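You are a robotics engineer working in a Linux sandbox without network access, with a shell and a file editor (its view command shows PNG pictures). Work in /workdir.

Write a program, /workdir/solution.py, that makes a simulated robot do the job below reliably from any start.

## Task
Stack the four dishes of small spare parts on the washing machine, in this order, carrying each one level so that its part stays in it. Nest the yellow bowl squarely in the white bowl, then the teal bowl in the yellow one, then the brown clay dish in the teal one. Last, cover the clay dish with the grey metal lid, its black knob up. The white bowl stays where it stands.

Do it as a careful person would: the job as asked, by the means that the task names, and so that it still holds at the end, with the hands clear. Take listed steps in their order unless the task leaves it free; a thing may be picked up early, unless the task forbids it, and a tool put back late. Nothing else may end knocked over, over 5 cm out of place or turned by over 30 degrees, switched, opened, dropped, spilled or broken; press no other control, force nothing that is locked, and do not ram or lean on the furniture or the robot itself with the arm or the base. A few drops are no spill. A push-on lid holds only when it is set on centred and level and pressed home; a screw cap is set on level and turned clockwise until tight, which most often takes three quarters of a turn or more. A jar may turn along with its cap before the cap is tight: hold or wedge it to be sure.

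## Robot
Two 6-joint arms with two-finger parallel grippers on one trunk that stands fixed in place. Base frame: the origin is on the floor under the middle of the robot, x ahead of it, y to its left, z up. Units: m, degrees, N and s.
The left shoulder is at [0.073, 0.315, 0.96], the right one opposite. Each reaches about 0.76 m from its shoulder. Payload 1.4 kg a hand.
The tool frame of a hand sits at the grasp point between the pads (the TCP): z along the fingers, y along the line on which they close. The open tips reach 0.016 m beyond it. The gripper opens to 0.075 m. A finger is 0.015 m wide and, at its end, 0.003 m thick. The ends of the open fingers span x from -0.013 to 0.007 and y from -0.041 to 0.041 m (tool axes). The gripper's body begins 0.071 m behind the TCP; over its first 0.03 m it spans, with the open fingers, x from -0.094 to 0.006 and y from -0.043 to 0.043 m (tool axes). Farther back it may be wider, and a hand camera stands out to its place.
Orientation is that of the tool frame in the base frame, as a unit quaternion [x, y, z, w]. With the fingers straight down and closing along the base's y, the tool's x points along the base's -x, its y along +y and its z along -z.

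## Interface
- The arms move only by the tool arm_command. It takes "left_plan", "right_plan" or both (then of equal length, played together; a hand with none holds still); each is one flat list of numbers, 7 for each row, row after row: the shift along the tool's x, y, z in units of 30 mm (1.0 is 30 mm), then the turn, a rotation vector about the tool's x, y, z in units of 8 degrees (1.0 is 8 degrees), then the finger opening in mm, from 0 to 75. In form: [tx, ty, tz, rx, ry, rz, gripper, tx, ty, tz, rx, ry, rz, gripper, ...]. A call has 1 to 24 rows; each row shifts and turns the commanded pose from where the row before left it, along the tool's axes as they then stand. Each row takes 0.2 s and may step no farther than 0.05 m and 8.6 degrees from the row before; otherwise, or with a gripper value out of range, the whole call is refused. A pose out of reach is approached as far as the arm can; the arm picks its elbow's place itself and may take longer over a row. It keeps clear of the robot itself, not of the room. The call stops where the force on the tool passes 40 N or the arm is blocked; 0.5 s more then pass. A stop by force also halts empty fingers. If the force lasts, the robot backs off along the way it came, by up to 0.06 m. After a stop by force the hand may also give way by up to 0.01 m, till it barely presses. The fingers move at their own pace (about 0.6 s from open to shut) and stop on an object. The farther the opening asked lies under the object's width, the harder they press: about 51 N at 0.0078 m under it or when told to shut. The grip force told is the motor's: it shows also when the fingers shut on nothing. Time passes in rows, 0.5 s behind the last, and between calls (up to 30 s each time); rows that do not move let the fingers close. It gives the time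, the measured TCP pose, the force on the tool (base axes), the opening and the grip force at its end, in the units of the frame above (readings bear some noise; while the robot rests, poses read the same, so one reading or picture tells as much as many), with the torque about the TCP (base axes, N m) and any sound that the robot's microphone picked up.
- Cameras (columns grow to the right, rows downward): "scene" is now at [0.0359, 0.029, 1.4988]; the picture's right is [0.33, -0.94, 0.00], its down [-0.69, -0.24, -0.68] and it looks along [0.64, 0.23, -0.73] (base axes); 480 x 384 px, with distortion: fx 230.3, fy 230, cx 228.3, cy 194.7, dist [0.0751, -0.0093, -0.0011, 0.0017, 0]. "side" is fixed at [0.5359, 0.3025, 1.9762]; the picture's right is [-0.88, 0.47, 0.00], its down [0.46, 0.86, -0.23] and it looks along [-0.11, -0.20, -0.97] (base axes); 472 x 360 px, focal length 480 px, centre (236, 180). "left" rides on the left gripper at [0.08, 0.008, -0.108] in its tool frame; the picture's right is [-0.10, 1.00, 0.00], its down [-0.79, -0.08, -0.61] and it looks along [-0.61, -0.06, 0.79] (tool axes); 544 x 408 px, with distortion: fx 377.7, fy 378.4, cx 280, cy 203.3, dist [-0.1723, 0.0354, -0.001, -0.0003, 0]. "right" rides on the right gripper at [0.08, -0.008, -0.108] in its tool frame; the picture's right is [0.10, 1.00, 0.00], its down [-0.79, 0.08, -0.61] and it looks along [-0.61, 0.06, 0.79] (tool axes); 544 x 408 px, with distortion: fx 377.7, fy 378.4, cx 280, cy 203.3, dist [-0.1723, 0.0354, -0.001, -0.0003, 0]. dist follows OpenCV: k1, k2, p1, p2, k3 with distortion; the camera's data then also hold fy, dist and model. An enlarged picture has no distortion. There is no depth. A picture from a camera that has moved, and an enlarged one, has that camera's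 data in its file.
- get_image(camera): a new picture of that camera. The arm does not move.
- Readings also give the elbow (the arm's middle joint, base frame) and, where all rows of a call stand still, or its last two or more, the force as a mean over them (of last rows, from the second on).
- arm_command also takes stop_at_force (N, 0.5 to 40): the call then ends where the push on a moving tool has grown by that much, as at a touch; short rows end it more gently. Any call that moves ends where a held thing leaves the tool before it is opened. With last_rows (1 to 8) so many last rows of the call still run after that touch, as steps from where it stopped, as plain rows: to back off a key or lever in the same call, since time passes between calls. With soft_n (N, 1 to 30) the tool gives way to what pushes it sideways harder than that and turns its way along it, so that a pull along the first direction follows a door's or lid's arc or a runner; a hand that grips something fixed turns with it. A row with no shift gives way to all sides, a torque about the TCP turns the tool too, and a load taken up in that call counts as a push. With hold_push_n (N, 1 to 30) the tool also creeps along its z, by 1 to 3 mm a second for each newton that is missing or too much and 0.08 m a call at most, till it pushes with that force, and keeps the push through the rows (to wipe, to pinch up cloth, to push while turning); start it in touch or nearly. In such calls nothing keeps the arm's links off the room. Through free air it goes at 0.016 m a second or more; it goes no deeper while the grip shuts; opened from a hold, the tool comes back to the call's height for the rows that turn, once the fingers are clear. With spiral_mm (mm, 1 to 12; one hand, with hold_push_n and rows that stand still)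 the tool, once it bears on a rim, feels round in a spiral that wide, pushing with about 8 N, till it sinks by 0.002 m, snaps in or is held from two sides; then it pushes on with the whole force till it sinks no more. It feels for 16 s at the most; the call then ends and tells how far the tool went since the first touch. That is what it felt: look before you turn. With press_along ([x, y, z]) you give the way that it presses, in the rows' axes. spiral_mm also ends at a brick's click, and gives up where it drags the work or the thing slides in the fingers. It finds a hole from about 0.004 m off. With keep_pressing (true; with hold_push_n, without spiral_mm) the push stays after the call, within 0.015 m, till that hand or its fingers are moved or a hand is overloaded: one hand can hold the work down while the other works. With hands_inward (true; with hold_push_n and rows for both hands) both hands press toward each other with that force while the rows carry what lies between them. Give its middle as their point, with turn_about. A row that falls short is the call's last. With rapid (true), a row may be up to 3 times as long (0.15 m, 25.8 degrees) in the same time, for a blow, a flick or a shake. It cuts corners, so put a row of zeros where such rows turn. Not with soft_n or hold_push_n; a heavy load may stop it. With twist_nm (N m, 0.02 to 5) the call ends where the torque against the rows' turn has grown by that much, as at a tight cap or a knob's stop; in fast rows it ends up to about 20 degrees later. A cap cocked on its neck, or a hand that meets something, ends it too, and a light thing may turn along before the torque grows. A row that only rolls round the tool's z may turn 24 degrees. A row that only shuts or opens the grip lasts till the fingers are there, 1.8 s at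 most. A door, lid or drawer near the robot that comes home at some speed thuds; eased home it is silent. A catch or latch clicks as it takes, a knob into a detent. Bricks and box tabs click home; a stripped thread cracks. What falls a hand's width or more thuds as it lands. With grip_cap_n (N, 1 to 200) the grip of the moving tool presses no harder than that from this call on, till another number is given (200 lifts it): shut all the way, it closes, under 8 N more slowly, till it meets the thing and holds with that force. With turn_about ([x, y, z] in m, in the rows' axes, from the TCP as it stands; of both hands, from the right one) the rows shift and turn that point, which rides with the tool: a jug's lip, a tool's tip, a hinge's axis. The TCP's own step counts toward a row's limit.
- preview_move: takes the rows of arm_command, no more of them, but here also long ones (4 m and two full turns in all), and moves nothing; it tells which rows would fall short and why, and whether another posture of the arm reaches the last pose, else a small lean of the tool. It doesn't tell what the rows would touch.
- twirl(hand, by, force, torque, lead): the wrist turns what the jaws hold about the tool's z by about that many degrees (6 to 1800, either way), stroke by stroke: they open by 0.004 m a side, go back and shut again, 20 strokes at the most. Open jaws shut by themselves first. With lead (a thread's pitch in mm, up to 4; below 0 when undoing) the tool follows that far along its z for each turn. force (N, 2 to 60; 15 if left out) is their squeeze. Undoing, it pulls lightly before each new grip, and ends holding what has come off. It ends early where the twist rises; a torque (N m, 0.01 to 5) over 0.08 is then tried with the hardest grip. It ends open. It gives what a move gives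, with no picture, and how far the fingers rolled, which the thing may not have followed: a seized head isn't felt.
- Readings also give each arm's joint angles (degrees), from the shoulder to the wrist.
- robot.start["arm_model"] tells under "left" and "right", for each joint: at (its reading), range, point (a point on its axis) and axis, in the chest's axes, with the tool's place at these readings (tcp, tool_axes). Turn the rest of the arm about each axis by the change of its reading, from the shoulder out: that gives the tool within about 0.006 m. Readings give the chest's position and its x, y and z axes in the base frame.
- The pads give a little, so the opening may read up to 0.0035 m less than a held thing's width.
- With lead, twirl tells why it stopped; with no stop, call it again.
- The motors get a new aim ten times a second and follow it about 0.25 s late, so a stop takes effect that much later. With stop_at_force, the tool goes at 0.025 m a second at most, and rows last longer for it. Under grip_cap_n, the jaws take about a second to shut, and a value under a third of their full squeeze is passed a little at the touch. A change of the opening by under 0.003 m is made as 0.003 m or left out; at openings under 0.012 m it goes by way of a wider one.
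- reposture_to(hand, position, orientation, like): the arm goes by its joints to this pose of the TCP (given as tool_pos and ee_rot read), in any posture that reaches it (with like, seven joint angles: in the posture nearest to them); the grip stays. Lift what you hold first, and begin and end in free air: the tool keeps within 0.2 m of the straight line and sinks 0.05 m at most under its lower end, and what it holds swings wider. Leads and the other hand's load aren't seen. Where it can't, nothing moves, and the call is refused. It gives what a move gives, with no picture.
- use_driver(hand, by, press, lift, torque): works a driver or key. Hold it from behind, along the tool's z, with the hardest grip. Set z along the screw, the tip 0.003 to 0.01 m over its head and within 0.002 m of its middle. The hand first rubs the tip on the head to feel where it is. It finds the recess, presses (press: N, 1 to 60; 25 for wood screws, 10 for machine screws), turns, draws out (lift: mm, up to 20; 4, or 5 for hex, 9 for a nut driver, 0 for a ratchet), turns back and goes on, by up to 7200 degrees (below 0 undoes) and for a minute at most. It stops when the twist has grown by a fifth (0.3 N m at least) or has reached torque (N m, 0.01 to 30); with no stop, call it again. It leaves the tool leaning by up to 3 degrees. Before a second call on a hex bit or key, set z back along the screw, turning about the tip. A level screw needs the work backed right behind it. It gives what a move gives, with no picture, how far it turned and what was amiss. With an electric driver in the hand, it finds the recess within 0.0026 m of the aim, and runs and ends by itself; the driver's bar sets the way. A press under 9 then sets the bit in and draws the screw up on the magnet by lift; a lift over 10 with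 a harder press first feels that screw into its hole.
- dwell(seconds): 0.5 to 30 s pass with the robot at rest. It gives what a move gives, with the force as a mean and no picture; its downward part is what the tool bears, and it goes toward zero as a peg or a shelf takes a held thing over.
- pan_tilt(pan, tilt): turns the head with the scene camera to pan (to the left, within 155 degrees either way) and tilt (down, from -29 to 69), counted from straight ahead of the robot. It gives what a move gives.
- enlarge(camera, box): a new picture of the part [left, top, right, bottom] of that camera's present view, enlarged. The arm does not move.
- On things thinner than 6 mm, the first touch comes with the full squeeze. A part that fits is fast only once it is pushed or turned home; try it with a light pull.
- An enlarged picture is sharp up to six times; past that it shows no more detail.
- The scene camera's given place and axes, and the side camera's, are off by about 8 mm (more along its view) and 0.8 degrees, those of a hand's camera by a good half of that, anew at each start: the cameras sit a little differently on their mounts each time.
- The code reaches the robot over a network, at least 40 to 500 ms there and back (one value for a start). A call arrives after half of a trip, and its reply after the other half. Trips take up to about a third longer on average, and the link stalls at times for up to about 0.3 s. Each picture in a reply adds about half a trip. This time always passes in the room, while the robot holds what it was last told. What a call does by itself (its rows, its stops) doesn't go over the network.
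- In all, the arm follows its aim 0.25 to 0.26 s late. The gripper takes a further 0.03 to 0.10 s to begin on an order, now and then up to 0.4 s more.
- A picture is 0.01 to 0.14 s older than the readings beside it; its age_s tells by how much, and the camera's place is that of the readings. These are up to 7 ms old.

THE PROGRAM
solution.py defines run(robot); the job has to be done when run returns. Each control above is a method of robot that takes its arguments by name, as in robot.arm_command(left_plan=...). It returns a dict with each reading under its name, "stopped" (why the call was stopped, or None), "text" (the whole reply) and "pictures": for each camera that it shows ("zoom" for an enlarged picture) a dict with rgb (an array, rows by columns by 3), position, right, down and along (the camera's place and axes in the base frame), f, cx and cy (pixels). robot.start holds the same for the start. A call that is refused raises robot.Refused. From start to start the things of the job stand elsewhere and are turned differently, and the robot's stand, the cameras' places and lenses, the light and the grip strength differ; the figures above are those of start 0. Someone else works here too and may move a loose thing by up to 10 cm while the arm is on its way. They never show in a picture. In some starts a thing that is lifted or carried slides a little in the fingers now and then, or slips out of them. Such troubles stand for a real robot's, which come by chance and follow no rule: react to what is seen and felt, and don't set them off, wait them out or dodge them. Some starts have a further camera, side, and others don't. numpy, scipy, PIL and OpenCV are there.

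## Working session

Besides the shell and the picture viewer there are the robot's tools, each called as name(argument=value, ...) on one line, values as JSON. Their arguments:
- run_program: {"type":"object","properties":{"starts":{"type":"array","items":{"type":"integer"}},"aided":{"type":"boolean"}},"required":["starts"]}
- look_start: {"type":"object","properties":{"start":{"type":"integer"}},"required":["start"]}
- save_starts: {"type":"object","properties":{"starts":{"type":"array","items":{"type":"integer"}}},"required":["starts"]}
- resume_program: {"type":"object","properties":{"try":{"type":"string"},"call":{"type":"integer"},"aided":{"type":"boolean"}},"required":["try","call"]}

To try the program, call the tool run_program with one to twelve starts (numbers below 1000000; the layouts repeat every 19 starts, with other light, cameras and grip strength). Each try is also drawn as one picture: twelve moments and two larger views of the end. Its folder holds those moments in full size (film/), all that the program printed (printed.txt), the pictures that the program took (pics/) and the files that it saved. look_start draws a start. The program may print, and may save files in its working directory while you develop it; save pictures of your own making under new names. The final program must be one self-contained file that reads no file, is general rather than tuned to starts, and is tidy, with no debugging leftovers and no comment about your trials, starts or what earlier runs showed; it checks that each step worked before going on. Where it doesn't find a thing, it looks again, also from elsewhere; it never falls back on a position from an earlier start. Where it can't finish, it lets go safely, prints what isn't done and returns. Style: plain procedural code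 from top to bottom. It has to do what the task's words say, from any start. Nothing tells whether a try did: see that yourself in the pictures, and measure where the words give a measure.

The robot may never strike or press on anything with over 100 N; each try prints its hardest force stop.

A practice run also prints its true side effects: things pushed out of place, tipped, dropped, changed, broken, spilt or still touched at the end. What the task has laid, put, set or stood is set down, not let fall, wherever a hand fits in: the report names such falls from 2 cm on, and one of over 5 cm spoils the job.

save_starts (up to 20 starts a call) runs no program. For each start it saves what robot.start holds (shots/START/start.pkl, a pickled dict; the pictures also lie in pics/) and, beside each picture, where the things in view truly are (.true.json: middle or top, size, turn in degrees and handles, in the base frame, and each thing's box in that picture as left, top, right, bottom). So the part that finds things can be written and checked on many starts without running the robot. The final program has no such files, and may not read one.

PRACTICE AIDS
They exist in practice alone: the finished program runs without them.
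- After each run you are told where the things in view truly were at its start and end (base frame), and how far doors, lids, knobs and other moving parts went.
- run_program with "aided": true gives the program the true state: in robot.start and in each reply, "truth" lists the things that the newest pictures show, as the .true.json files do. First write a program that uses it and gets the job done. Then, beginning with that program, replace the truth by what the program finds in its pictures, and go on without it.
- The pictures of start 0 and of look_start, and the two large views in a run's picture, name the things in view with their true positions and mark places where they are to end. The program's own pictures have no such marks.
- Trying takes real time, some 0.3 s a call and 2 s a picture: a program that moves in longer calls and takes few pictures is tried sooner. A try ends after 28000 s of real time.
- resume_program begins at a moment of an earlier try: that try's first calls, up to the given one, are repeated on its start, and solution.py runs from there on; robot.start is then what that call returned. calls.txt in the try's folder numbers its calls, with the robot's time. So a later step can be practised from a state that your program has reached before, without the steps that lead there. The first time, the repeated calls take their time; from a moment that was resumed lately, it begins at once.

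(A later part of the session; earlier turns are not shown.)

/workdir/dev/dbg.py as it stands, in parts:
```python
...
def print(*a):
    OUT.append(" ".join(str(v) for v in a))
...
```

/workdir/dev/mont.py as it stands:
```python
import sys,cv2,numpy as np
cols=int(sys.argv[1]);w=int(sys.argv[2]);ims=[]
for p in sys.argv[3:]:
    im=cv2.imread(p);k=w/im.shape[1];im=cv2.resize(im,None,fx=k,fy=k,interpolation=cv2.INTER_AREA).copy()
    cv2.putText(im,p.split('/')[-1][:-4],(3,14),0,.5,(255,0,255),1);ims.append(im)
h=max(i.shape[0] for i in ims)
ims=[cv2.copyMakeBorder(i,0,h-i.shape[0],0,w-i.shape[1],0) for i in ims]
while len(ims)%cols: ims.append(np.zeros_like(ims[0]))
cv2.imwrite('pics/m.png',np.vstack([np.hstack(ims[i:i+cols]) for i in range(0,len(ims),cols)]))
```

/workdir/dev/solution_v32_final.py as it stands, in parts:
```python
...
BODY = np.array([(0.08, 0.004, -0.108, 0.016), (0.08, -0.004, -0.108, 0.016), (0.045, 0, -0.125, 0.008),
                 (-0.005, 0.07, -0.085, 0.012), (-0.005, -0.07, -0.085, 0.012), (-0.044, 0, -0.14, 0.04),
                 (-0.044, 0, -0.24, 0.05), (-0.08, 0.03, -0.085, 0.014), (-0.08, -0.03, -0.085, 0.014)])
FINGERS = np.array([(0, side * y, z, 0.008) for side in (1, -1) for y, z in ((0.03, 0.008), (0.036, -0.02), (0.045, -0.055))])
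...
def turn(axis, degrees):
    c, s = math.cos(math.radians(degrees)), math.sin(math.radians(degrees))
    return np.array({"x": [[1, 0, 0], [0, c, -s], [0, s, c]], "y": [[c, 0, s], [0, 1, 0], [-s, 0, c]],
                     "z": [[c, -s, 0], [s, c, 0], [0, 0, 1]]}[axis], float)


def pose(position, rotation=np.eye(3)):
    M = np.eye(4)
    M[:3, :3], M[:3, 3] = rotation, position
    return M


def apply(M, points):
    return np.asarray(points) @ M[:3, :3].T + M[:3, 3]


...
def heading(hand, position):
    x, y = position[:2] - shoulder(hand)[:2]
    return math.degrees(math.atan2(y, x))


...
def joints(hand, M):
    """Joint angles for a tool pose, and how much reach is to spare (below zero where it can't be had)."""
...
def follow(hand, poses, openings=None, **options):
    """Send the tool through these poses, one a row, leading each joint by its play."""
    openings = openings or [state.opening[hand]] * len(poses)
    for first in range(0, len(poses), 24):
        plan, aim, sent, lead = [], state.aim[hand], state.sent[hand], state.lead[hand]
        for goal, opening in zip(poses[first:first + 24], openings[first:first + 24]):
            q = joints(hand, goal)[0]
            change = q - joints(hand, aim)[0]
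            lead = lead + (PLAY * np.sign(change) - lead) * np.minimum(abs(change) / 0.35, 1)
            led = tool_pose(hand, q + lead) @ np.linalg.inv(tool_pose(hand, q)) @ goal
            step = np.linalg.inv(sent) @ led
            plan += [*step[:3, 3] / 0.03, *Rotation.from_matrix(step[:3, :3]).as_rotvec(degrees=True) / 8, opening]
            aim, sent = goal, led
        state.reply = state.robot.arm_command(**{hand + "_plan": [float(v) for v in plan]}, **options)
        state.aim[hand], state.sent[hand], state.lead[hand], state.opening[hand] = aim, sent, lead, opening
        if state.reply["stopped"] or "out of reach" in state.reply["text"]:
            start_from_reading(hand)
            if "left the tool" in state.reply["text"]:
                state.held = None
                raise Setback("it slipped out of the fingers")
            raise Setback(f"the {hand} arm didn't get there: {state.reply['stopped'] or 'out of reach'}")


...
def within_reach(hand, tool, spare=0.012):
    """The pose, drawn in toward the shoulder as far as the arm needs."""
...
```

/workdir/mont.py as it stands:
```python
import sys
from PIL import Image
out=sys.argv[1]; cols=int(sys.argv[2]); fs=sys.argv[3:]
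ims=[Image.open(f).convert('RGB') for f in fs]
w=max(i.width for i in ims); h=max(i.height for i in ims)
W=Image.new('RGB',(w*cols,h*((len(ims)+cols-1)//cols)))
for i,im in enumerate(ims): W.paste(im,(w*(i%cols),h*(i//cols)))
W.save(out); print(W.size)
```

View /workdir/pics/m.png

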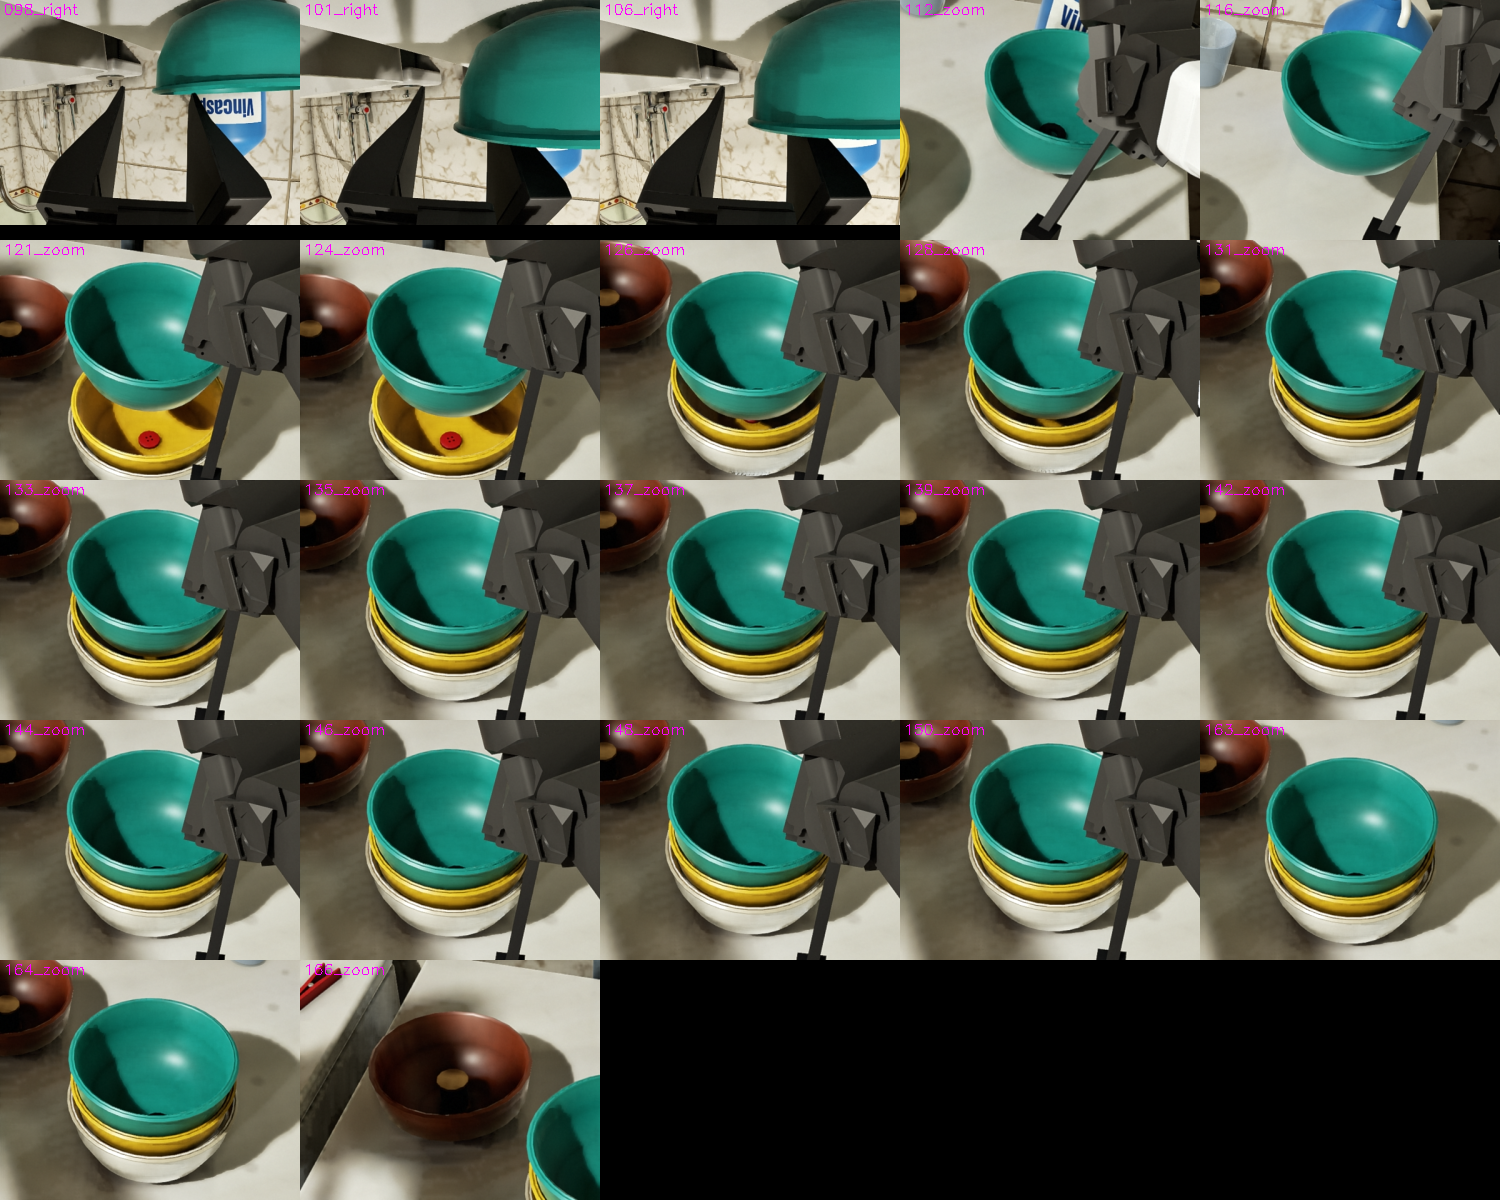

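```bash
cd /workdir && cat > solution.py <<'EOF'
def run(robot):
    s = robot.start
    print({k: s[k] for k in ("right_tool_pos", "right_grip_width", "right_finger_force", "right_wrist_force") if k in s})
    r = robot.dwell(seconds=0.5)
    print({k: r[k] for k in ("right_tool_pos", "right_grip_width", "right_finger_force", "right_wrist_force") if k in r})
    r = robot.get_image(camera="side")
    for t in r.get("truth", []):
        if t["name"] in ("tap washer", "plastic bowl", "fruit bowl"):
            print({k: v for k, v in t.items() if k != "box"})
EOF
```

```text
(no output)
```

resume_program(try="052_start121", call=93, aided=true)

```text
start 121: the program ran to its end; ended at 134 s after 2 calls; force stops 0; side effects: fruit bowl is still touched; picture: runs/053_start121/film.png
truly, at the start (base frame, m): plastic bowl middle [0.506, 0.3, 0.883], turned 90.0 degrees; breakfast bowl top [0.566, 0.1, 0.855], turned 90.0 degrees; plastic bowl middle [0.686, -0.09, 0.883], turned 90.0 degrees; mill bowl top [0.506, 0.3, 0.855], turned 90.0 degrees; clay bowl middle [0.686, 0.28, 0.878], turned 90.0 degrees; fruit bowl top [0.686, -0.09, 0.855], turned 90.0 degrees; pot lid middle [0.48, -0.137, 0.873], turned -121.0 degrees; tumble dryer power button middle [0.334, 0.57, 0.76], slid to -0.0 (shut 0.0, open 0.002); clothes peg middle [0.416, 0.574, 0.855], turned 53.0 degrees; arm of a yellow peg middle [0.426, 0.569, 0.855], turned to -0.0 degrees (shut 0.0, open 22.0); clothes peg middle [0.431, 0.635, 0.855], turned -164.0 degrees; arm of a pink peg middle [0.426, 0.645, 0.855], turned to -0.0 degrees (shut 0.0, open 22.0); tumble dryer start button middle [0.334, 0.465, 0.76], slid to -0.0 (shut 0.0, open 0.002); arm of a pink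 peg middle [0.415, 0.682, 0.855], turned to -0.0 degrees (shut 0.0, open 22.0); clothes peg middle [0.456, 0.53, 0.855], turned 113.0 degrees; washing machine start button middle [0.354, -0.175, 0.76], slid to -0.0 (shut 0.0, open 0.002)
truly, at the end (base frame, m): plastic bowl middle [0.566, 0.1, 0.907], turned 72.0 degrees; breakfast bowl top [0.566, 0.1, 0.855], turned 90.0 degrees; plastic bowl middle [0.691, -0.093, 0.9], turned 84.0 degrees; mill bowl top [0.567, 0.099, 0.879], turned 72.0 degrees; clay bowl middle [0.686, 0.28, 0.878], turned 90.0 degrees; fruit bowl top [0.691, -0.093, 0.872], turned 84.0 degrees; pot lid middle [0.48, -0.137, 0.873], turned -121.0 degrees; tap washer middle [0.69, -0.092, 0.874], turned 87.0 degrees; detergent bottle middle [0.82, -0.12, 0.937], turned -90.0 degrees; detergent pump middle [0.802, -0.12, 1.059], slid to -0.0 (shut 0.0, open 0.013); coat button middle [0.568, 0.099, 0.881], turned 78.0 degrees; bowl middle [0.566, 0.1, 0.883], turned 90.0 degrees; clothes peg middle [0.416, 0.574, 0.855], turned 53.0 degrees; arm of a yellow peg middle [0.426, 0.569, 0.855], turned to -0.0 degrees (shut 0.0, open 22.0); clothes peg middle [0.433, 0.47, 0.855], turned 121.0 degrees; arm of a red peg middle [0.441, 0.477, 0.855], turned to -0.0 degrees (shut 0.0, open 22.0)
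truly, parts that move: tumble dryer power button slides from 0 (shut) to 2 (open) mm: -0 at the start, -0 to -0 on the way, -0 at the end; arm of a yellow peg turns from 0 (shut) to 22 (open) degrees: -0 at the start, -0 to -0 on the way, -0 at the end; arm of a pink peg turns from 0 (shut) to 22 (open) degrees: -0 at the start, -0 to -0 on the way, -0 at the end; tumble dryer start button slides from 0 (shut) to 2 (open) mm: -0 at the start, -0 to -0 on the way, -0 at the end; arm of a pink peg turns from 0 (shut) to 22 (open) degrees: -0 at the start, -0 to -0 on the way, -0 at the end; washing machine start button slides from 0 (shut) to 2 (open) mm: -0 at the start, -0 to -0 on the way, -0 at the end; arm of a red peg turns from 0 (shut) to 22 (open) degrees: -0 at the start, -0 to -0 on the way, -0 at the end; arm of a blue peg turns from 0 (shut) to 22 (open) degrees: -0 at the start, -0 to -0 on the way, -0 at the end
{'right_tool_pos': [0.6637, -0.1554, 0.9142], 'right_grip_width': 0.0046, 'right_finger_force': 14.8, 'right_wrist_force': [3.0, 1.5, -2.2]}
{'right_tool_pos': [0.6637, -0.1555, 0.9144], 'right_grip_width': 0.0046, 'right_finger_force': 15.6, 'right_wrist_force': [2.1, 1.7, -1.5]}
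{'name': 'plastic bowl', 'centre': [0.566, 0.1, 0.907], 'size': [0.14, 0.133, 0.066], 'yaw': 72.0, 'tilt': 2, 'foot_top_z': [0.87, 0.943]}
{'name': 'plastic bowl', 'centre': [0.691, -0.093, 0.9], 'size': [0.14, 0.133, 0.066], 'yaw': 84.0, 'tilt': 1, 'foot_top_z': [0.865, 0.935]}
{'name': 'fruit bowl', 'top': [0.691, -0.093, 0.872], 'size': [0.061, 0.061], 'yaw': 84.0}
{'name': 'tap washer', 'centre': [0.69, -0.092, 0.874], 'size': [0.024, 0.021, 0.004], 'yaw': 87.0, 'tilt': 1, 'foot_top_z': [0.872, 0.876]}
```

resume_program(try="052_start121", call=138, aided=true)

```text
start 121: the program ran to its end; ended at 197 s after 2 calls; force stops 0; side effects: none; picture: runs/054_start121/film.png
truly, at the start (base frame, m): plastic bowl middle [0.506, 0.3, 0.883], turned 90.0 degrees; breakfast bowl top [0.566, 0.1, 0.855], turned 90.0 degrees; plastic bowl middle [0.686, -0.09, 0.883], turned 90.0 degrees; mill bowl top [0.506, 0.3, 0.855], turned 90.0 degrees; clay bowl middle [0.686, 0.28, 0.878], turned 90.0 degrees; fruit bowl top [0.686, -0.09, 0.855], turned 90.0 degrees; pot lid middle [0.48, -0.137, 0.873], turned -121.0 degrees; tumble dryer power button middle [0.334, 0.57, 0.76], slid to -0.0 (shut 0.0, open 0.002); clothes peg middle [0.416, 0.574, 0.855], turned 53.0 degrees; arm of a yellow peg middle [0.426, 0.569, 0.855], turned to -0.0 degrees (shut 0.0, open 22.0); clothes peg middle [0.431, 0.635, 0.855], turned -164.0 degrees; arm of a pink peg middle [0.426, 0.645, 0.855], turned to -0.0 degrees (shut 0.0, open 22.0); tumble dryer start button middle [0.334, 0.465, 0.76], slid to -0.0 (shut 0.0, open 0.002); arm of a pink peg middle [0.415, 0.682, 0.855], turned to -0.0 degrees (shut 0.0, open 22.0); clothes peg middle [0.456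, 0.53, 0.855], turned 113.0 degrees; washing machine start button middle [0.354, -0.175, 0.76], slid to -0.0 (shut 0.0, open 0.002)
truly, at the end (base frame, m): plastic bowl middle [0.566, 0.1, 0.907], turned 72.0 degrees; breakfast bowl top [0.565, 0.101, 0.855], turned 90.0 degrees; plastic bowl middle [0.757, -0.011, 0.883], turned 92.0 degrees; mill bowl top [0.566, 0.099, 0.879], turned 72.0 degrees; clay bowl middle [0.686, 0.28, 0.878], turned 90.0 degrees; fruit bowl top [0.757, -0.011, 0.855], turned 92.0 degrees; pot lid middle [0.48, -0.137, 0.873], turned -121.0 degrees; clothes peg middle [0.416, 0.574, 0.855], turned 53.0 degrees; arm of a yellow peg middle [0.426, 0.569, 0.855], turned to -0.0 degrees (shut 0.0, open 22.0); clothes peg middle [0.433, 0.47, 0.855], turned 121.0 degrees; clothes peg middle [0.456, 0.53, 0.855], turned 113.0 degrees; arm of a red peg middle [0.441, 0.477, 0.855], turned to -0.0 degrees (shut 0.0, open 22.0); arm of a blue peg middle [0.465, 0.536, 0.855], turned to -0.0 degrees (shut 0.0, open 22.0); clothes peg middle [0.431, 0.635, 0.855], turned -164.0 degrees; arm of a pink peg middle [0.426, 0.645, 0.855], turned to -0.0 degrees (shut 0.0, open 22.0); arm of a green peg middle [0.521, 0.521, 0.855], turned to -0.0 degrees (shut 0.0, open 22.0)
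truly, parts that move: tumble dryer power button slides from 0 (shut) to 2 (open) mm: -0 at the start, -0 to -0 on the way, -0 at the end; arm of a yellow peg turns from 0 (shut) to 22 (open) degrees: -0 at the start, -0 to -0 on the way, -0 at the end; arm of a pink peg turns from 0 (shut) to 22 (open) degrees: -0 at the start, -0 to -0 on the way, -0 at the end; tumble dryer start button slides from 0 (shut) to 2 (open) mm: -0 at the start, -0 to -0 on the way, -0 at the end; arm of a pink peg turns from 0 (shut) to 22 (open) degrees: -0 at the start, -0 to -0 on the way, -0 at the end; washing machine start button slides from 0 (shut) to 2 (open) mm: -0 at the start, -0 to -0 on the way, -0 at the end; detergent pump slides from 0 (shut) to 13 (open) mm: -0 at the start, -0 to -0 on the way, -0 at the end; arm of a red peg turns from 0 (shut) to 22 (open) degrees: -0 at the start, -0 to -0 on the way, -0 at the end
{'right_tool_pos': [0.3853, -0.5258, 1.1154], 'right_grip_width': 0.075, 'right_finger_force': 0.1, 'right_wrist_force': [0.2, 0.9, -1.5]}
{'right_tool_pos': [0.3853, -0.5258, 1.1154], 'right_grip_width': 0.075, 'right_finger_force': 0.0, 'right_wrist_force': [0.0, 1.1, -0.9]}
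{'name': 'plastic bowl', 'centre': [0.566, 0.1, 0.907], 'size': [0.14, 0.133, 0.066], 'yaw': 72.0, 'tilt': 2, 'foot_top_z': [0.87, 0.943]}
{'name': 'plastic bowl', 'centre': [0.757, -0.011, 0.883], 'size': [0.14, 0.133, 0.066], 'yaw': 92.0, 'tilt': 0, 'foot_top_z': [0.85, 0.916]}
{'name': 'fruit bowl', 'top': [0.757, -0.011, 0.855], 'size': [0.061, 0.061], 'yaw': 92.0}
```

View /workdir/runs/054_start121/film.png

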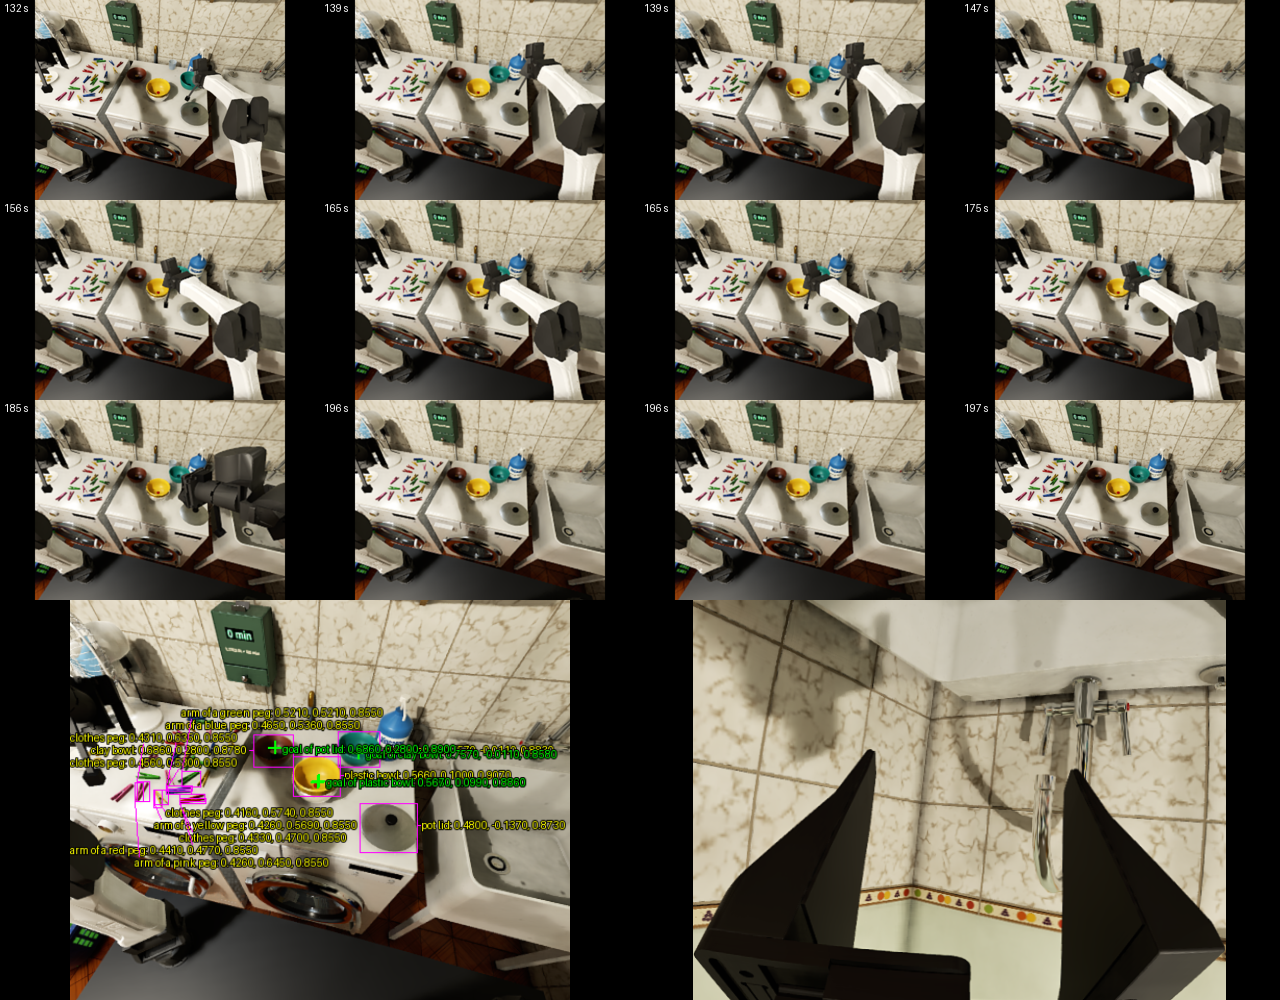

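```bash
cd /workdir && ls runs/054_start121 runs/054_start121/pics; head -c 1500 runs/054_start121/calls.txt; tail -5 runs/054_start121/calls.txt; cat runs/052_start121/pics/163_zoom.json; cut -c1-150 runs/052_start121/calls.txt | sed -n 150,291p | tr '\n' ';' | sed 's/arm_command/A/g; s/enlarge/E/g; s/get_image/G/g; s/ s / /g'
```

```text
runs/054_start121:
calls.txt
film
film.png
pics
printed.txt
solution.py

runs/054_start121/pics:
166_zoom.json
166_zoom.png
169_side.json
169_side.png
1 2.3 s arm_command
2 6.1 s arm_command
3 7.0 s arm_command
4 7.3 s get_image
5 9.9 s arm_command
6 14.3 s arm_command
7 15.3 s arm_command
8 15.6 s get_image
9 16.1 s enlarge
10 16.6 s enlarge
11 17.2 s enlarge
12 17.6 s enlarge
13 18.2 s enlarge
14 18.6 s enlarge
15 19.2 s enlarge
16 19.7 s enlarge
17 20.3 s enlarge
18 20.8 s enlarge
19 24.9 s arm_command
20 27.6 s arm_command
21 29.3 s arm_command
22 29.6 s get_image
23 31.9 s arm_command
24 33.1 s arm_command
25 34.2 s arm_command
26 34.5 s get_image
27 36.6 s arm_command
28 36.9 s get_image
29 41.5 s arm_command
30 42.7 s arm_command
31 44.3 s arm_command
32 45.5 s arm_command
33 45.7 s enlarge
34 48.8 s arm_command
35 50.0 s arm_command
36 50.3 s enlarge
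37 50.8 s enlarge
38 53.6 s arm_command
39 58.5 s arm_command
40 58.7 s enlarge
41 61.2 s arm_command
42 62.4 s arm_command
43 62.7 s enlarge
44 64.1 s arm_command
45 64.4 s enlarge
46 65.8 s arm_command
47 66.1 s enlarge
48 67.5 s arm_command
49 67.8 s enlarge
50 69.2 s arm_command
51 69.5 s enlarge
52 70.9 s arm_command
53 71.2 s enlarge
54 72.6 s arm_command
55 72.9 s enlarge
56 74.3 s arm_command
57 74.5 s enlarge
58 76.0 s arm_command
59 76.2 s enlarge
60 77.7 s arm_command
61 79.2 s arm_command
62 80.4 s arm_command
63 81.6 s arm_command
64 84.0 s arm_command
65 86.2 s arm_command
66 88.8 s arm_command
67 94.2 s arm_command
68 95.5 s arm_command
69 95.8 s enlarge
70 96.3 s enlarge
71 96.8 s enlarge
72 97.3 s enlarge
73 97.9 s enlarge
74 104.3 s arm_command
75 105.136 192.9 s arm_command
137 194.3 s arm_command
138 194.6 s enlarge
139 196.0 s dwell
140 196.3 s get_image
{"position": [0.0323, 0.0172, 1.4895], "right": [0.2146, -0.9767, 0.0], "down": [-0.7821, -0.1718, -0.5991], "along": [0.5851, 0.1286, -0.8007], "f": 1413.3, "cx": 195.6, "cy": 358.9, "age_s": 0.105}150 215.2 A;151 215.4 G;152 219.6 A;153 220.8 A;154 222.3 A;155 223.7 A;156 224.9 A;157 225.2 E;158 230.2 A;159 232.3 A;160 232.6 E;161 233.2 E;162 235.6 A;163 239.8 A;164 240.1 E;165 242.0 A;166 242.3 E;167 243.8 A;168 244.1 E;169 245.6 A;170 245.8 E;171 247.3 A;172 247.6 E;173 249.1 A;174 249.3 E;175 250.8 A;176 251.1 E;177 252.6 A;178 252.9 E;179 254.4 A;180 254.6 E;181 256.1 A;182 256.4 E;183 258.0 A;184 258.3 E;185 259.7 A;186 260.0 E;187 261.5 A;188 261.8 E;189 263.2 A;190 263.5 E;191 264.9 A;192 266.5 A;193 267.7 A;194 268.9 A;195 271.3 A;196 273.5 A;197 276.0 A;198 281.4 A;199 282.8 A;200 283.1 E;201 283.7 E;202 285.2 E;203 291.2 A;204 293.6 A;205 297.0 A;206 298.8 A;207 299.1 G;208 301.6 A;209 302.8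 A;210 303.1 G;211 305.2 A;212 306.5 A;213 307.7 A;214 308.9 A;215 309.2 G;216 313.4 A;217 314.6 A;218 316.7 A;219 316.9 E;220 320.8 A;221 322.4 A;222 323.6 A;223 324.8 A;224 327.1 A;225 329.3 A;226 331.9 A;227 337.6 A;228 340.2 A;229 341.6 A;230 341.8 E;231 342.4 E;232 343.0 E;233 349.0 A;234 351.8 A;235 355.0 A;236 356.8 A;237 357.1 G;238 359.6 A;239 360.8 A;240 362.0 A;241 362.3 G;242 364.4 A;243 365.6 A;244 366.8 A;245 367.0 G;246 371.2 A;247 372.4 A;248 374.0 A;249 375.2 A;250 376.4 A;251 376.6 E;252 382.4 A;253 385.0 A;254 386.2 A;255 386.5 E;256 387.1 E;257 390.2 A;258 395.4 A;259 395.6 E;260 397.1 A;261 398.3 A;262 398.6 E;263 400.1 A;264 401.3 A;265 401.6 E;266 403.1 A;267 403.3 E;268 404.8 A;269 405.1 E;270 406.6 A;271 406.9 E;272 408.4 A;273 408.6 E;274 410.1 A;275 410.4 E;276 411.9 A;277 412.1 E;278 413.6 A;279 413.9 E;280 415.3 A;281 415.6 E;282 417.1 A;283 418.6 A;284 419.8 A;285 421.0 A;286 423.4 A;287 425.7 A;288 427.9 A;289 433.5 A;290 434.7 A;291 434.9 E;
```

resume_program(try="052_start121", call=96, aided=true)

```text
start 121: the program ran to its end; ended at 141 s after 2 calls; force stops 0; side effects: washer tipped; washer was pushed out of place; picture: runs/055_start121/film.png
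truly, at the start (base frame, m): plastic bowl middle [0.506, 0.3, 0.883], turned 90.0 degrees; breakfast bowl top [0.566, 0.1, 0.855], turned 90.0 degrees; plastic bowl middle [0.686, -0.09, 0.883], turned 90.0 degrees; mill bowl top [0.506, 0.3, 0.855], turned 90.0 degrees; clay bowl middle [0.686, 0.28, 0.878], turned 90.0 degrees; fruit bowl top [0.686, -0.09, 0.855], turned 90.0 degrees; pot lid middle [0.48, -0.137, 0.873], turned -121.0 degrees; tumble dryer power button middle [0.334, 0.57, 0.76], slid to -0.0 (shut 0.0, open 0.002); clothes peg middle [0.416, 0.574, 0.855], turned 53.0 degrees; arm of a yellow peg middle [0.426, 0.569, 0.855], turned to -0.0 degrees (shut 0.0, open 22.0); clothes peg middle [0.431, 0.635, 0.855], turned -164.0 degrees; arm of a pink peg middle [0.426, 0.645, 0.855], turned to -0.0 degrees (shut 0.0, open 22.0); tumble dryer start button middle [0.334, 0.465, 0.76], slid to -0.0 (shut 0.0, open 0.002); arm of a pink peg middle [0.415, 0.682, 0.855], turned to -0.0 degrees (shut 0.0, open 22.0); clothes peg middle [0.456, 0.53, 0.855], turned 113.0 degrees; washing machine start button middle [0.354, -0.175, 0.76], slid to -0.0 (shut 0.0, open 0.002)
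truly, at the end (base frame, m): plastic bowl middle [0.566, 0.1, 0.907], turned 72.0 degrees; breakfast bowl top [0.566, 0.1, 0.855], turned 90.0 degrees; plastic bowl middle [0.666, -0.117, 0.883], turned 101.0 degrees; mill bowl top [0.567, 0.099, 0.879], turned 72.0 degrees; clay bowl middle [0.686, 0.28, 0.878], turned 90.0 degrees; fruit bowl top [0.666, -0.117, 0.855], turned 101.0 degrees; pot lid middle [0.48, -0.137, 0.873], turned -121.0 degrees; detergent pump middle [0.802, -0.12, 1.059], slid to -0.0 (shut 0.0, open 0.013); detergent bottle middle [0.82, -0.12, 0.937], turned -90.0 degrees; clothes peg middle [0.416, 0.574, 0.855], turned 53.0 degrees; arm of a yellow peg middle [0.426, 0.569, 0.855], turned to -0.0 degrees (shut 0.0, open 22.0); clothes peg middle [0.433, 0.47, 0.855], turned 121.0 degrees; arm of a red peg middle [0.441, 0.477, 0.855], turned to -0.0 degrees (shut 0.0, open 22.0); clothes peg middle [0.456, 0.53, 0.855], turned 113.0 degrees; arm of a blue peg middle [0.465, 0.536, 0.855], turned to -0.0 degrees (shut 0.0, open 22.0); clothes peg middle [0.431, 0.635, 0.855], turned -164.0 degrees
truly, parts that move: tumble dryer power button slides from 0 (shut) to 2 (open) mm: -0 at the start, -0 to -0 on the way, -0 at the end; arm of a yellow peg turns from 0 (shut) to 22 (open) degrees: -0 at the start, -0 to -0 on the way, -0 at the end; arm of a pink peg turns from 0 (shut) to 22 (open) degrees: -0 at the start, -0 to -0 on the way, -0 at the end; tumble dryer start button slides from 0 (shut) to 2 (open) mm: -0 at the start, -0 to -0 on the way, -0 at the end; arm of a pink peg turns from 0 (shut) to 22 (open) degrees: -0 at the start, -0 to -0 on the way, -0 at the end; washing machine start button slides from 0 (shut) to 2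 (open) mm: -0 at the start, -0 to -0 on the way, -0 at the end; detergent pump slides from 0 (shut) to 13 (open) mm: -0 at the start, -0 to -0 on the way, -0 at the end; arm of a red peg turns from 0 (shut) to 22 (open) degrees: -0 at the start, -0 to -0 on the way, -0 at the end
{'right_tool_pos': [0.6459, -0.162, 1.0095], 'right_grip_width': 0.0, 'right_finger_force': 26.6, 'right_wrist_force': [3.4, 1.6, 1.3]}
{'right_tool_pos': [0.6459, -0.1621, 1.0093], 'right_grip_width': 0.0, 'right_finger_force': 26.9, 'right_wrist_force': [2.6, 1.6, 1.6]}
{'name': 'plastic bowl', 'centre': [0.566, 0.1, 0.907], 'size': [0.14, 0.133, 0.066], 'yaw': 72.0, 'tilt': 2, 'foot_top_z': [0.87, 0.943]}
{'name': 'plastic bowl', 'centre': [0.666, -0.117, 0.883], 'size': [0.14, 0.133, 0.066], 'yaw': 101.0, 'tilt': 0, 'foot_top_z': [0.85, 0.916]}
{'name': 'fruit bowl', 'top': [0.666, -0.117, 0.855], 'size': [0.061, 0.061], 'yaw': 101.0}
```

```bash
cd /workdir; ls runs/052_start121/film; python3 dev/mont.py 3 480 runs/052_start121/pics/{112,116,117}_zoom.png runs/052_start121/pics/{121,164}_zoom.png $(ls runs/052_start120/pics/*zoom.png | awk -F/ '$4+0>155' | head -1)
```

```text
00_0s.png
01_25s.png
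02_43s.png
03_69s.png
04_94s.png
05_128s.png
06_157s.png
07_195s.png
08_246s.png
09_308s.png
10_361s.png
11_435s.png
```

View /workdir/pics/m.png

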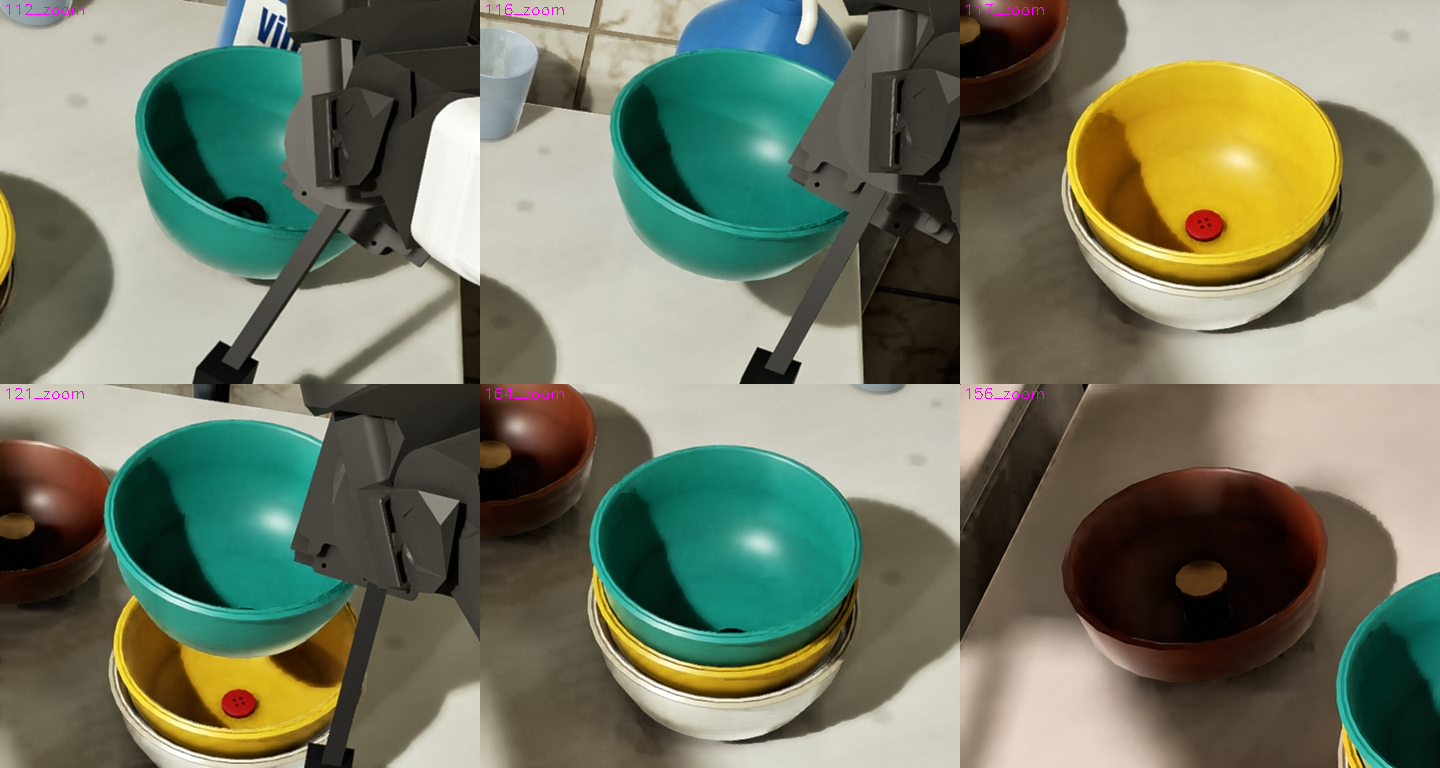

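```bash
cd /workdir && cat > solution.py <<'EOF'
import numpy as np
from scipy.spatial.transform import Rotation
def run(robot):
    r = robot.start
    R = Rotation.from_quat(r["right_ee_rot"]).as_matrix()
    step = R.T @ (np.array([0.6459-0.6637, -0.162+0.1554, 1.0095-0.9142]) / 16) / 0.03
    for k in range(16):
        r = robot.arm_command(right_plan=[*map(float, step), 0, 0, 0, 0])
        p = robot.get_image(camera="scene")
        o = [(t["centre"], t["tilt"]) for t in p.get("truth", []) if t["name"] == "tap washer" or t["name"] == "plastic bowl" and t["centre"][1] < 0.05]
        print(k, r["time_s"], r["right_tool_pos"], r["right_grip_width"], r["right_wrist_force"], r["stopped"], o)
        if k == 0:
            print([{a: b for a, b in t.items() if a != "box"} for t in p["truth"] if "detergent" in t["name"]])
        if r["right_grip_width"] < 0.001:
            break
EOF
```

```text
(no output)
```

resume_program(try="052_start121", call=93, aided=true)

```text
start 121: the program ran to its end; ended at 153 s after 28 calls; force stops 0; side effects: none; picture: runs/056_start121/film.png
truly, at the start (base frame, m): plastic bowl middle [0.506, 0.3, 0.883], turned 90.0 degrees; breakfast bowl top [0.566, 0.1, 0.855], turned 90.0 degrees; plastic bowl middle [0.686, -0.09, 0.883], turned 90.0 degrees; mill bowl top [0.506, 0.3, 0.855], turned 90.0 degrees; clay bowl middle [0.686, 0.28, 0.878], turned 90.0 degrees; fruit bowl top [0.686, -0.09, 0.855], turned 90.0 degrees; pot lid middle [0.48, -0.137, 0.873], turned -121.0 degrees; tumble dryer power button middle [0.334, 0.57, 0.76], slid to -0.0 (shut 0.0, open 0.002); clothes peg middle [0.416, 0.574, 0.855], turned 53.0 degrees; arm of a yellow peg middle [0.426, 0.569, 0.855], turned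 to -0.0 degrees (shut 0.0, open 22.0); clothes peg middle [0.431, 0.635, 0.855], turned -164.0 degrees; arm of a pink peg middle [0.426, 0.645, 0.855], turned to -0.0 degrees (shut 0.0, open 22.0); tumble dryer start button middle [0.334, 0.465, 0.76], slid to -0.0 (shut 0.0, open 0.002); arm of a pink peg middle [0.415, 0.682, 0.855], turned to -0.0 degrees (shut 0.0, open 22.0); clothes peg middle [0.456, 0.53, 0.855], turned 113.0 degrees; washing machine start button middle [0.354, -0.175, 0.76], slid to -0.0 (shut 0.0, open 0.002)
truly, at the end (base frame, m): plastic bowl middle [0.566, 0.1, 0.907], turned 72.0 degrees; breakfast bowl top [0.566, 0.1, 0.855], turned 90.0 degrees; plastic bowl middle [0.719, 0.057, 0.89], turned 41.0 degrees; mill bowl top [0.567, 0.099, 0.879], turned 72.0 degrees; clay bowl middle [0.686, 0.28, 0.878], turned 90.0 degrees; fruit bowl top [0.714, 0.062, 0.863], turned 41.0 degrees; pot lid middle [0.48, -0.137, 0.873], turned -121.0 degrees; detergent pump middle [0.802, -0.12, 1.059], slid to -0.0 (shut 0.0, open 0.013); detergent bottle middle [0.82, -0.12, 0.937], turned -90.0 degrees; clothes peg middle [0.416, 0.574, 0.855], turned 53.0 degrees; arm of a yellow peg middle [0.426, 0.569, 0.855], turned to -0.0 degrees (shut 0.0, open 22.0); clothes peg middle [0.433, 0.47, 0.855], turned 121.0 degrees; clothes peg middle [0.456, 0.53, 0.855], turned 113.0 degrees; arm of a red peg middle [0.441, 0.477, 0.855], turned to -0.0 degrees (shut 0.0, open 22.0); arm of a blue peg middle [0.465, 0.536, 0.855], turned to -0.0 degrees (shut 0.0, open 22.0); tap washer middle [0.718, 0.084, 0.868], turned -171.0 degrees
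truly, parts that move: tumble dryer power button slides from 0 (shut) to 2 (open) mm: -0 at the start, -0 to -0 on the way, -0 at the end; arm of a yellow peg turns from 0 (shut) to 22 (open) degrees: -0 at the start, -0 to -0 on the way, -0 at the end; arm of a pink peg turns from 0 (shut) to 22 (open) degrees: -0 at the start, -0 to -0 on the way, -0 at the end; tumble dryer start button slides from 0 (shut) to 2 (open) mm: -0 at the start, -0 to -0 on the way, -0 at the end; arm of a pink peg turns from 0 (shut) to 22 (open) degrees: -0 at the start, -0 to -0 on the way, -0 at the end; washing machine start button slides from 0 (shut) to 2 (open) mm: -0 at the start, -0 to -0 on the way, -0 at the end; detergent pump slides from 0 (shut) to 13 (open) mm: -0 at the start, -0 to -0 on the way, -0 at the end; arm of a red peg turns from 0 (shut) to 22 (open) degrees: -0 at the start, -0 to -0 on the way, -0 at the end
0 133.6 [0.6631, -0.1556, 0.9185] 0.0046 [0.1, 0.7, -2.5] None [([0.69, -0.093, 0.904], 1), ([0.689, -0.092, 0.878], 1)]
[{'name': 'detergent bottle', 'centre': [0.82, -0.12, 0.937], 'size': [0.11, 0.11, 0.175], 'yaw': -90.0, 'tilt': 0, 'foot_top_z': [0.85, 1.025]}, {'name': 'detergent pump', 'centre': [0.802, -0.12, 1.059], 'handles': [[0.82, -0.12, 1.071]], 'moves': 'slides', 'axis': [0.0, 0.0, -1.0], 'now': -0.0, 'shut_open': [0.0, 0.013]}]
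1 135.0 [0.662, -0.1561, 0.9268] 0.0046 [6.5, 3.5, -0.4] None [([0.689, -0.094, 0.913], 2), ([0.689, -0.093, 0.887], 2)]
2 136.5 [0.6613, -0.1567, 0.9317] 0.0046 [9.7, 4.5, -1.7] None [([0.688, -0.094, 0.918], 2), ([0.687, -0.093, 0.892], 2)]
3 137.9 [0.6602, -0.1573, 0.9355] 0.0046 [-0.5, 0.6, -3.2] None [([0.687, -0.095, 0.921], 1), ([0.686, -0.094, 0.895], 1)]
4 139.3 [0.6589, -0.1589, 0.9422] 0.0046 [-0.4, 0.6, -3.2] None [([0.686, -0.097, 0.928], 1), ([0.685, -0.096, 0.901], 1)]
5 140.7 [0.6579, -0.1591, 0.949] 0.0046 [0.4, 0.6, -2.3] None [([0.685, -0.097, 0.935], 1), ([0.684, -0.096, 0.908], 1)]
6 142.1 [0.6568, -0.1595, 0.9553] 0.0046 [1.5, 0.8, -2.3] None [([0.684, -0.098, 0.941], 1), ([0.683, -0.097, 0.915], 1)]
7 143.4 [0.6558, -0.1601, 0.9606] 0.0046 [1.3, 0.5, -2.3] None [([0.682, -0.098, 0.946], 1), ([0.681, -0.097, 0.92], 1)]
8 144.8 [0.6549, -0.1608, 0.9677] 0.0046 [-8.6, -2.2, -3.9] None [([0.681, -0.099, 0.954], 2), ([0.681, -0.098, 0.927], 2)]
9 146.3 [0.6524, -0.16, 0.9723] 0.0046 [-6.1, -3.7, -4.2] None [([0.679, -0.1, 0.958], 1), ([0.678, -0.099, 0.932], 1)]
10 147.7 [0.6518, -0.1617, 0.9792] 0.0046 [5.8, 2.9, -1.1] None [([0.678, -0.1, 0.964], 1), ([0.677, -0.099, 0.938], 1)]
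11 149.1 [0.6513, -0.1621, 0.9836] 0.0046 [4.5, 2.9, -1.5] None [([0.677, -0.101, 0.971], 2), ([0.677, -0.1, 0.945], 2)]
12 150.5 [0.6497, -0.1626, 0.9888] 0.0046 [2.5, 1.4, -1.1] None [([0.676, -0.101, 0.974], 1), ([0.675, -0.1, 0.947], 1)]
13 152.3 [0.6496, -0.1634, 0.9972] 0.0 [-1.3, -0.9, -2.0] stopped in row 1 (right hand): the held thing left the tool; the commanded pose is now the measured one [([0.723, 0.046, 0.895], 28), ([0.722, 0.057, 0.859], 28)]
```

```bash
cd /workdir && cp dev/solution_v32_final.py solution.py && python3 - <<'EOF'
src=''.join(l for l in open('dev/main.py') if not l.rstrip().endswith('#DBG'))
ns={}; exec(src,ns); globals().update(ns)
import numpy as np
for W in [(.481,.05),(.51,.114),(.56,-.032),(.566,.1),(.61,.06),(.616,.1),(.61,.129)]:
  for z in (.936,.965):
    rim=np.array([*W,z]); out=[]
    for hand in ('left',):
      for s in (1,-1):
        R=turn('z',heading(hand,rim))
        want=pose(rim+R@(-0.03,s*0.06,0.13),R@turn('y',142)@turn('z',s*105))
        v=within_reach(hand,want); q,sp=joints(hand,v)
        cam=apply(v,(0.08,0.008,-0.108)); d=rim-(0,0,.06)-cam
        dl=v[:3,:3].T@d
        u=np.array([dl@(-.1,1,0),dl@(-.79,-.08,-.61)])/(dl@(-.61,-.06,.79))*378+(280,203)
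        low=(apply(v,np.r_[BODY,FINGERS][:,:3])[:,2]-np.r_[BODY,FINGERS][:,3]).min()-z
        out.append('s%d q%s sp%.3f elev %.0f uv %s low %.3f'%(s,q.round(),sp,np.degrees(np.arcsin(-d[2]/np.linalg.norm(d))),u.round(),low))
    print(W,z,' | '.join(out))
EOF
```

```text
(0.481, 0.05) 0.936 s1 q[-28.   7.  91.  44.  -2. 107.] sp0.026 elev 62 uv [202. 163.] low 0.098 | s-1 q[ -34.    7.   91.   44.    2. -107.] sp0.026 elev 60 uv [380. 148.] low 0.098
(0.481, 0.05) 0.965 s1 q[-28.   8.  83.  51.  -2. 107.] sp0.026 elev 62 uv [202. 163.] low 0.098 | s-1 q[ -34.    8.   83.   51.    2. -107.] sp0.026 elev 60 uv [380. 148.] low 0.098
(0.51, 0.114) 0.936 s1 q[-20.   6.  91.  44.  -2. 107.] sp0.026 elev 62 uv [202. 163.] low 0.098 | s-1 q[ -25.    6.   91.   44.    2. -107.] sp0.026 elev 60 uv [380. 148.] low 0.098
(0.51, 0.114) 0.965 s1 q[-20.   7.  84.  51.  -2. 107.] sp0.026 elev 62 uv [202. 163.] low 0.098 | s-1 q[ -25.    7.   84.   51.    2. -107.] sp0.026 elev 60 uv [380. 148.] low 0.098
(0.56, -0.032) 0.936 s1 q[-31.  35.  52.  55.  -1. 107.] sp0.028 elev 62 uv [202. 163.] low 0.098 | s-1 q[ -36.   35.   52.   55.    1. -107.] sp0.028 elev 60 uv [380. 148.] low 0.098
(0.56, -0.032) 0.965 s1 q[-31.  37.  41.  64.  -1. 107.] sp0.014 elev 62 uv [206. 160.] low 0.098 | s-1 q[ -36.   37.   41.   64.    1. -107.] sp0.014 elev 60 uv [375. 145.] low 0.098
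(0.566, 0.1) 0.936 s1 q[-19.  20.  75.  47.  -2. 107.] sp0.027 elev 62 uv [202. 163.] low 0.098 | s-1 q[ -24.   20.   75.   47.    2. -107.] sp0.027 elev 60 uv [380. 148.] low 0.098
(0.566, 0.1) 0.965 s1 q[-19.  21.  66.  55.  -2. 107.] sp0.027 elev 62 uv [202. 163.] low 0.098 | s-1 q[ -24.   21.   66.   55.    2. -107.] sp0.027 elev 60 uv [380. 148.] low 0.098
(0.61, 0.06) 0.936 s1 q[-21.  35.  52.  55.  -1. 107.] sp0.028 elev 62 uv [202. 163.] low 0.098 | s-1 q[ -26.   35.   52.   55.    1. -107.] sp0.028 elev 60 uv [380. 148.] low 0.098
(0.61, 0.06) 0.965 s1 q[-21.  37.  41.  64.  -1. 107.] sp0.015 elev 62 uv [206. 160.] low 0.098 | s-1 q[ -26.   37.   41.   64.    1. -107.] sp0.015 elev 60 uv [375. 145.] low 0.098
(0.616, 0.1) 0.936 s1 q[-18.  32.  57.  53.  -1. 107.] sp0.028 elev 62 uv [202. 163.] low 0.098 | s-1 q[ -22.   32.   57.   53.    1. -107.] sp0.028 elev 60 uv [380. 148.] low 0.098
(0.616, 0.1) 0.965 s1 q[-18.  36.  44.  62.  -1. 107.] sp0.018 elev 62 uv [202. 163.] low 0.098 | s-1 q[ -22.   36.   44.   62.    1. -107.] sp0.018 elev 60 uv [380. 148.] low 0.098
(0.61, 0.129) 0.936 s1 q[-15.  28.  63.  51.  -1. 107.] sp0.028 elev 62 uv [202. 163.] low 0.098 | s-1 q[ -20.   28.   63.   51.    1. -107.] sp0.028 elev 60 uv [380. 148.] low 0.098
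(0.61, 0.129) 0.965 s1 q[-15.  30.  53.  59.  -1. 107.] sp0.028 elev 62 uv [202. 163.] low 0.098 | s-1 q[ -20.   30.   53.   59.    1. -107.] sp0.028 elev 60 uv [380. 148.] low 0.098
```

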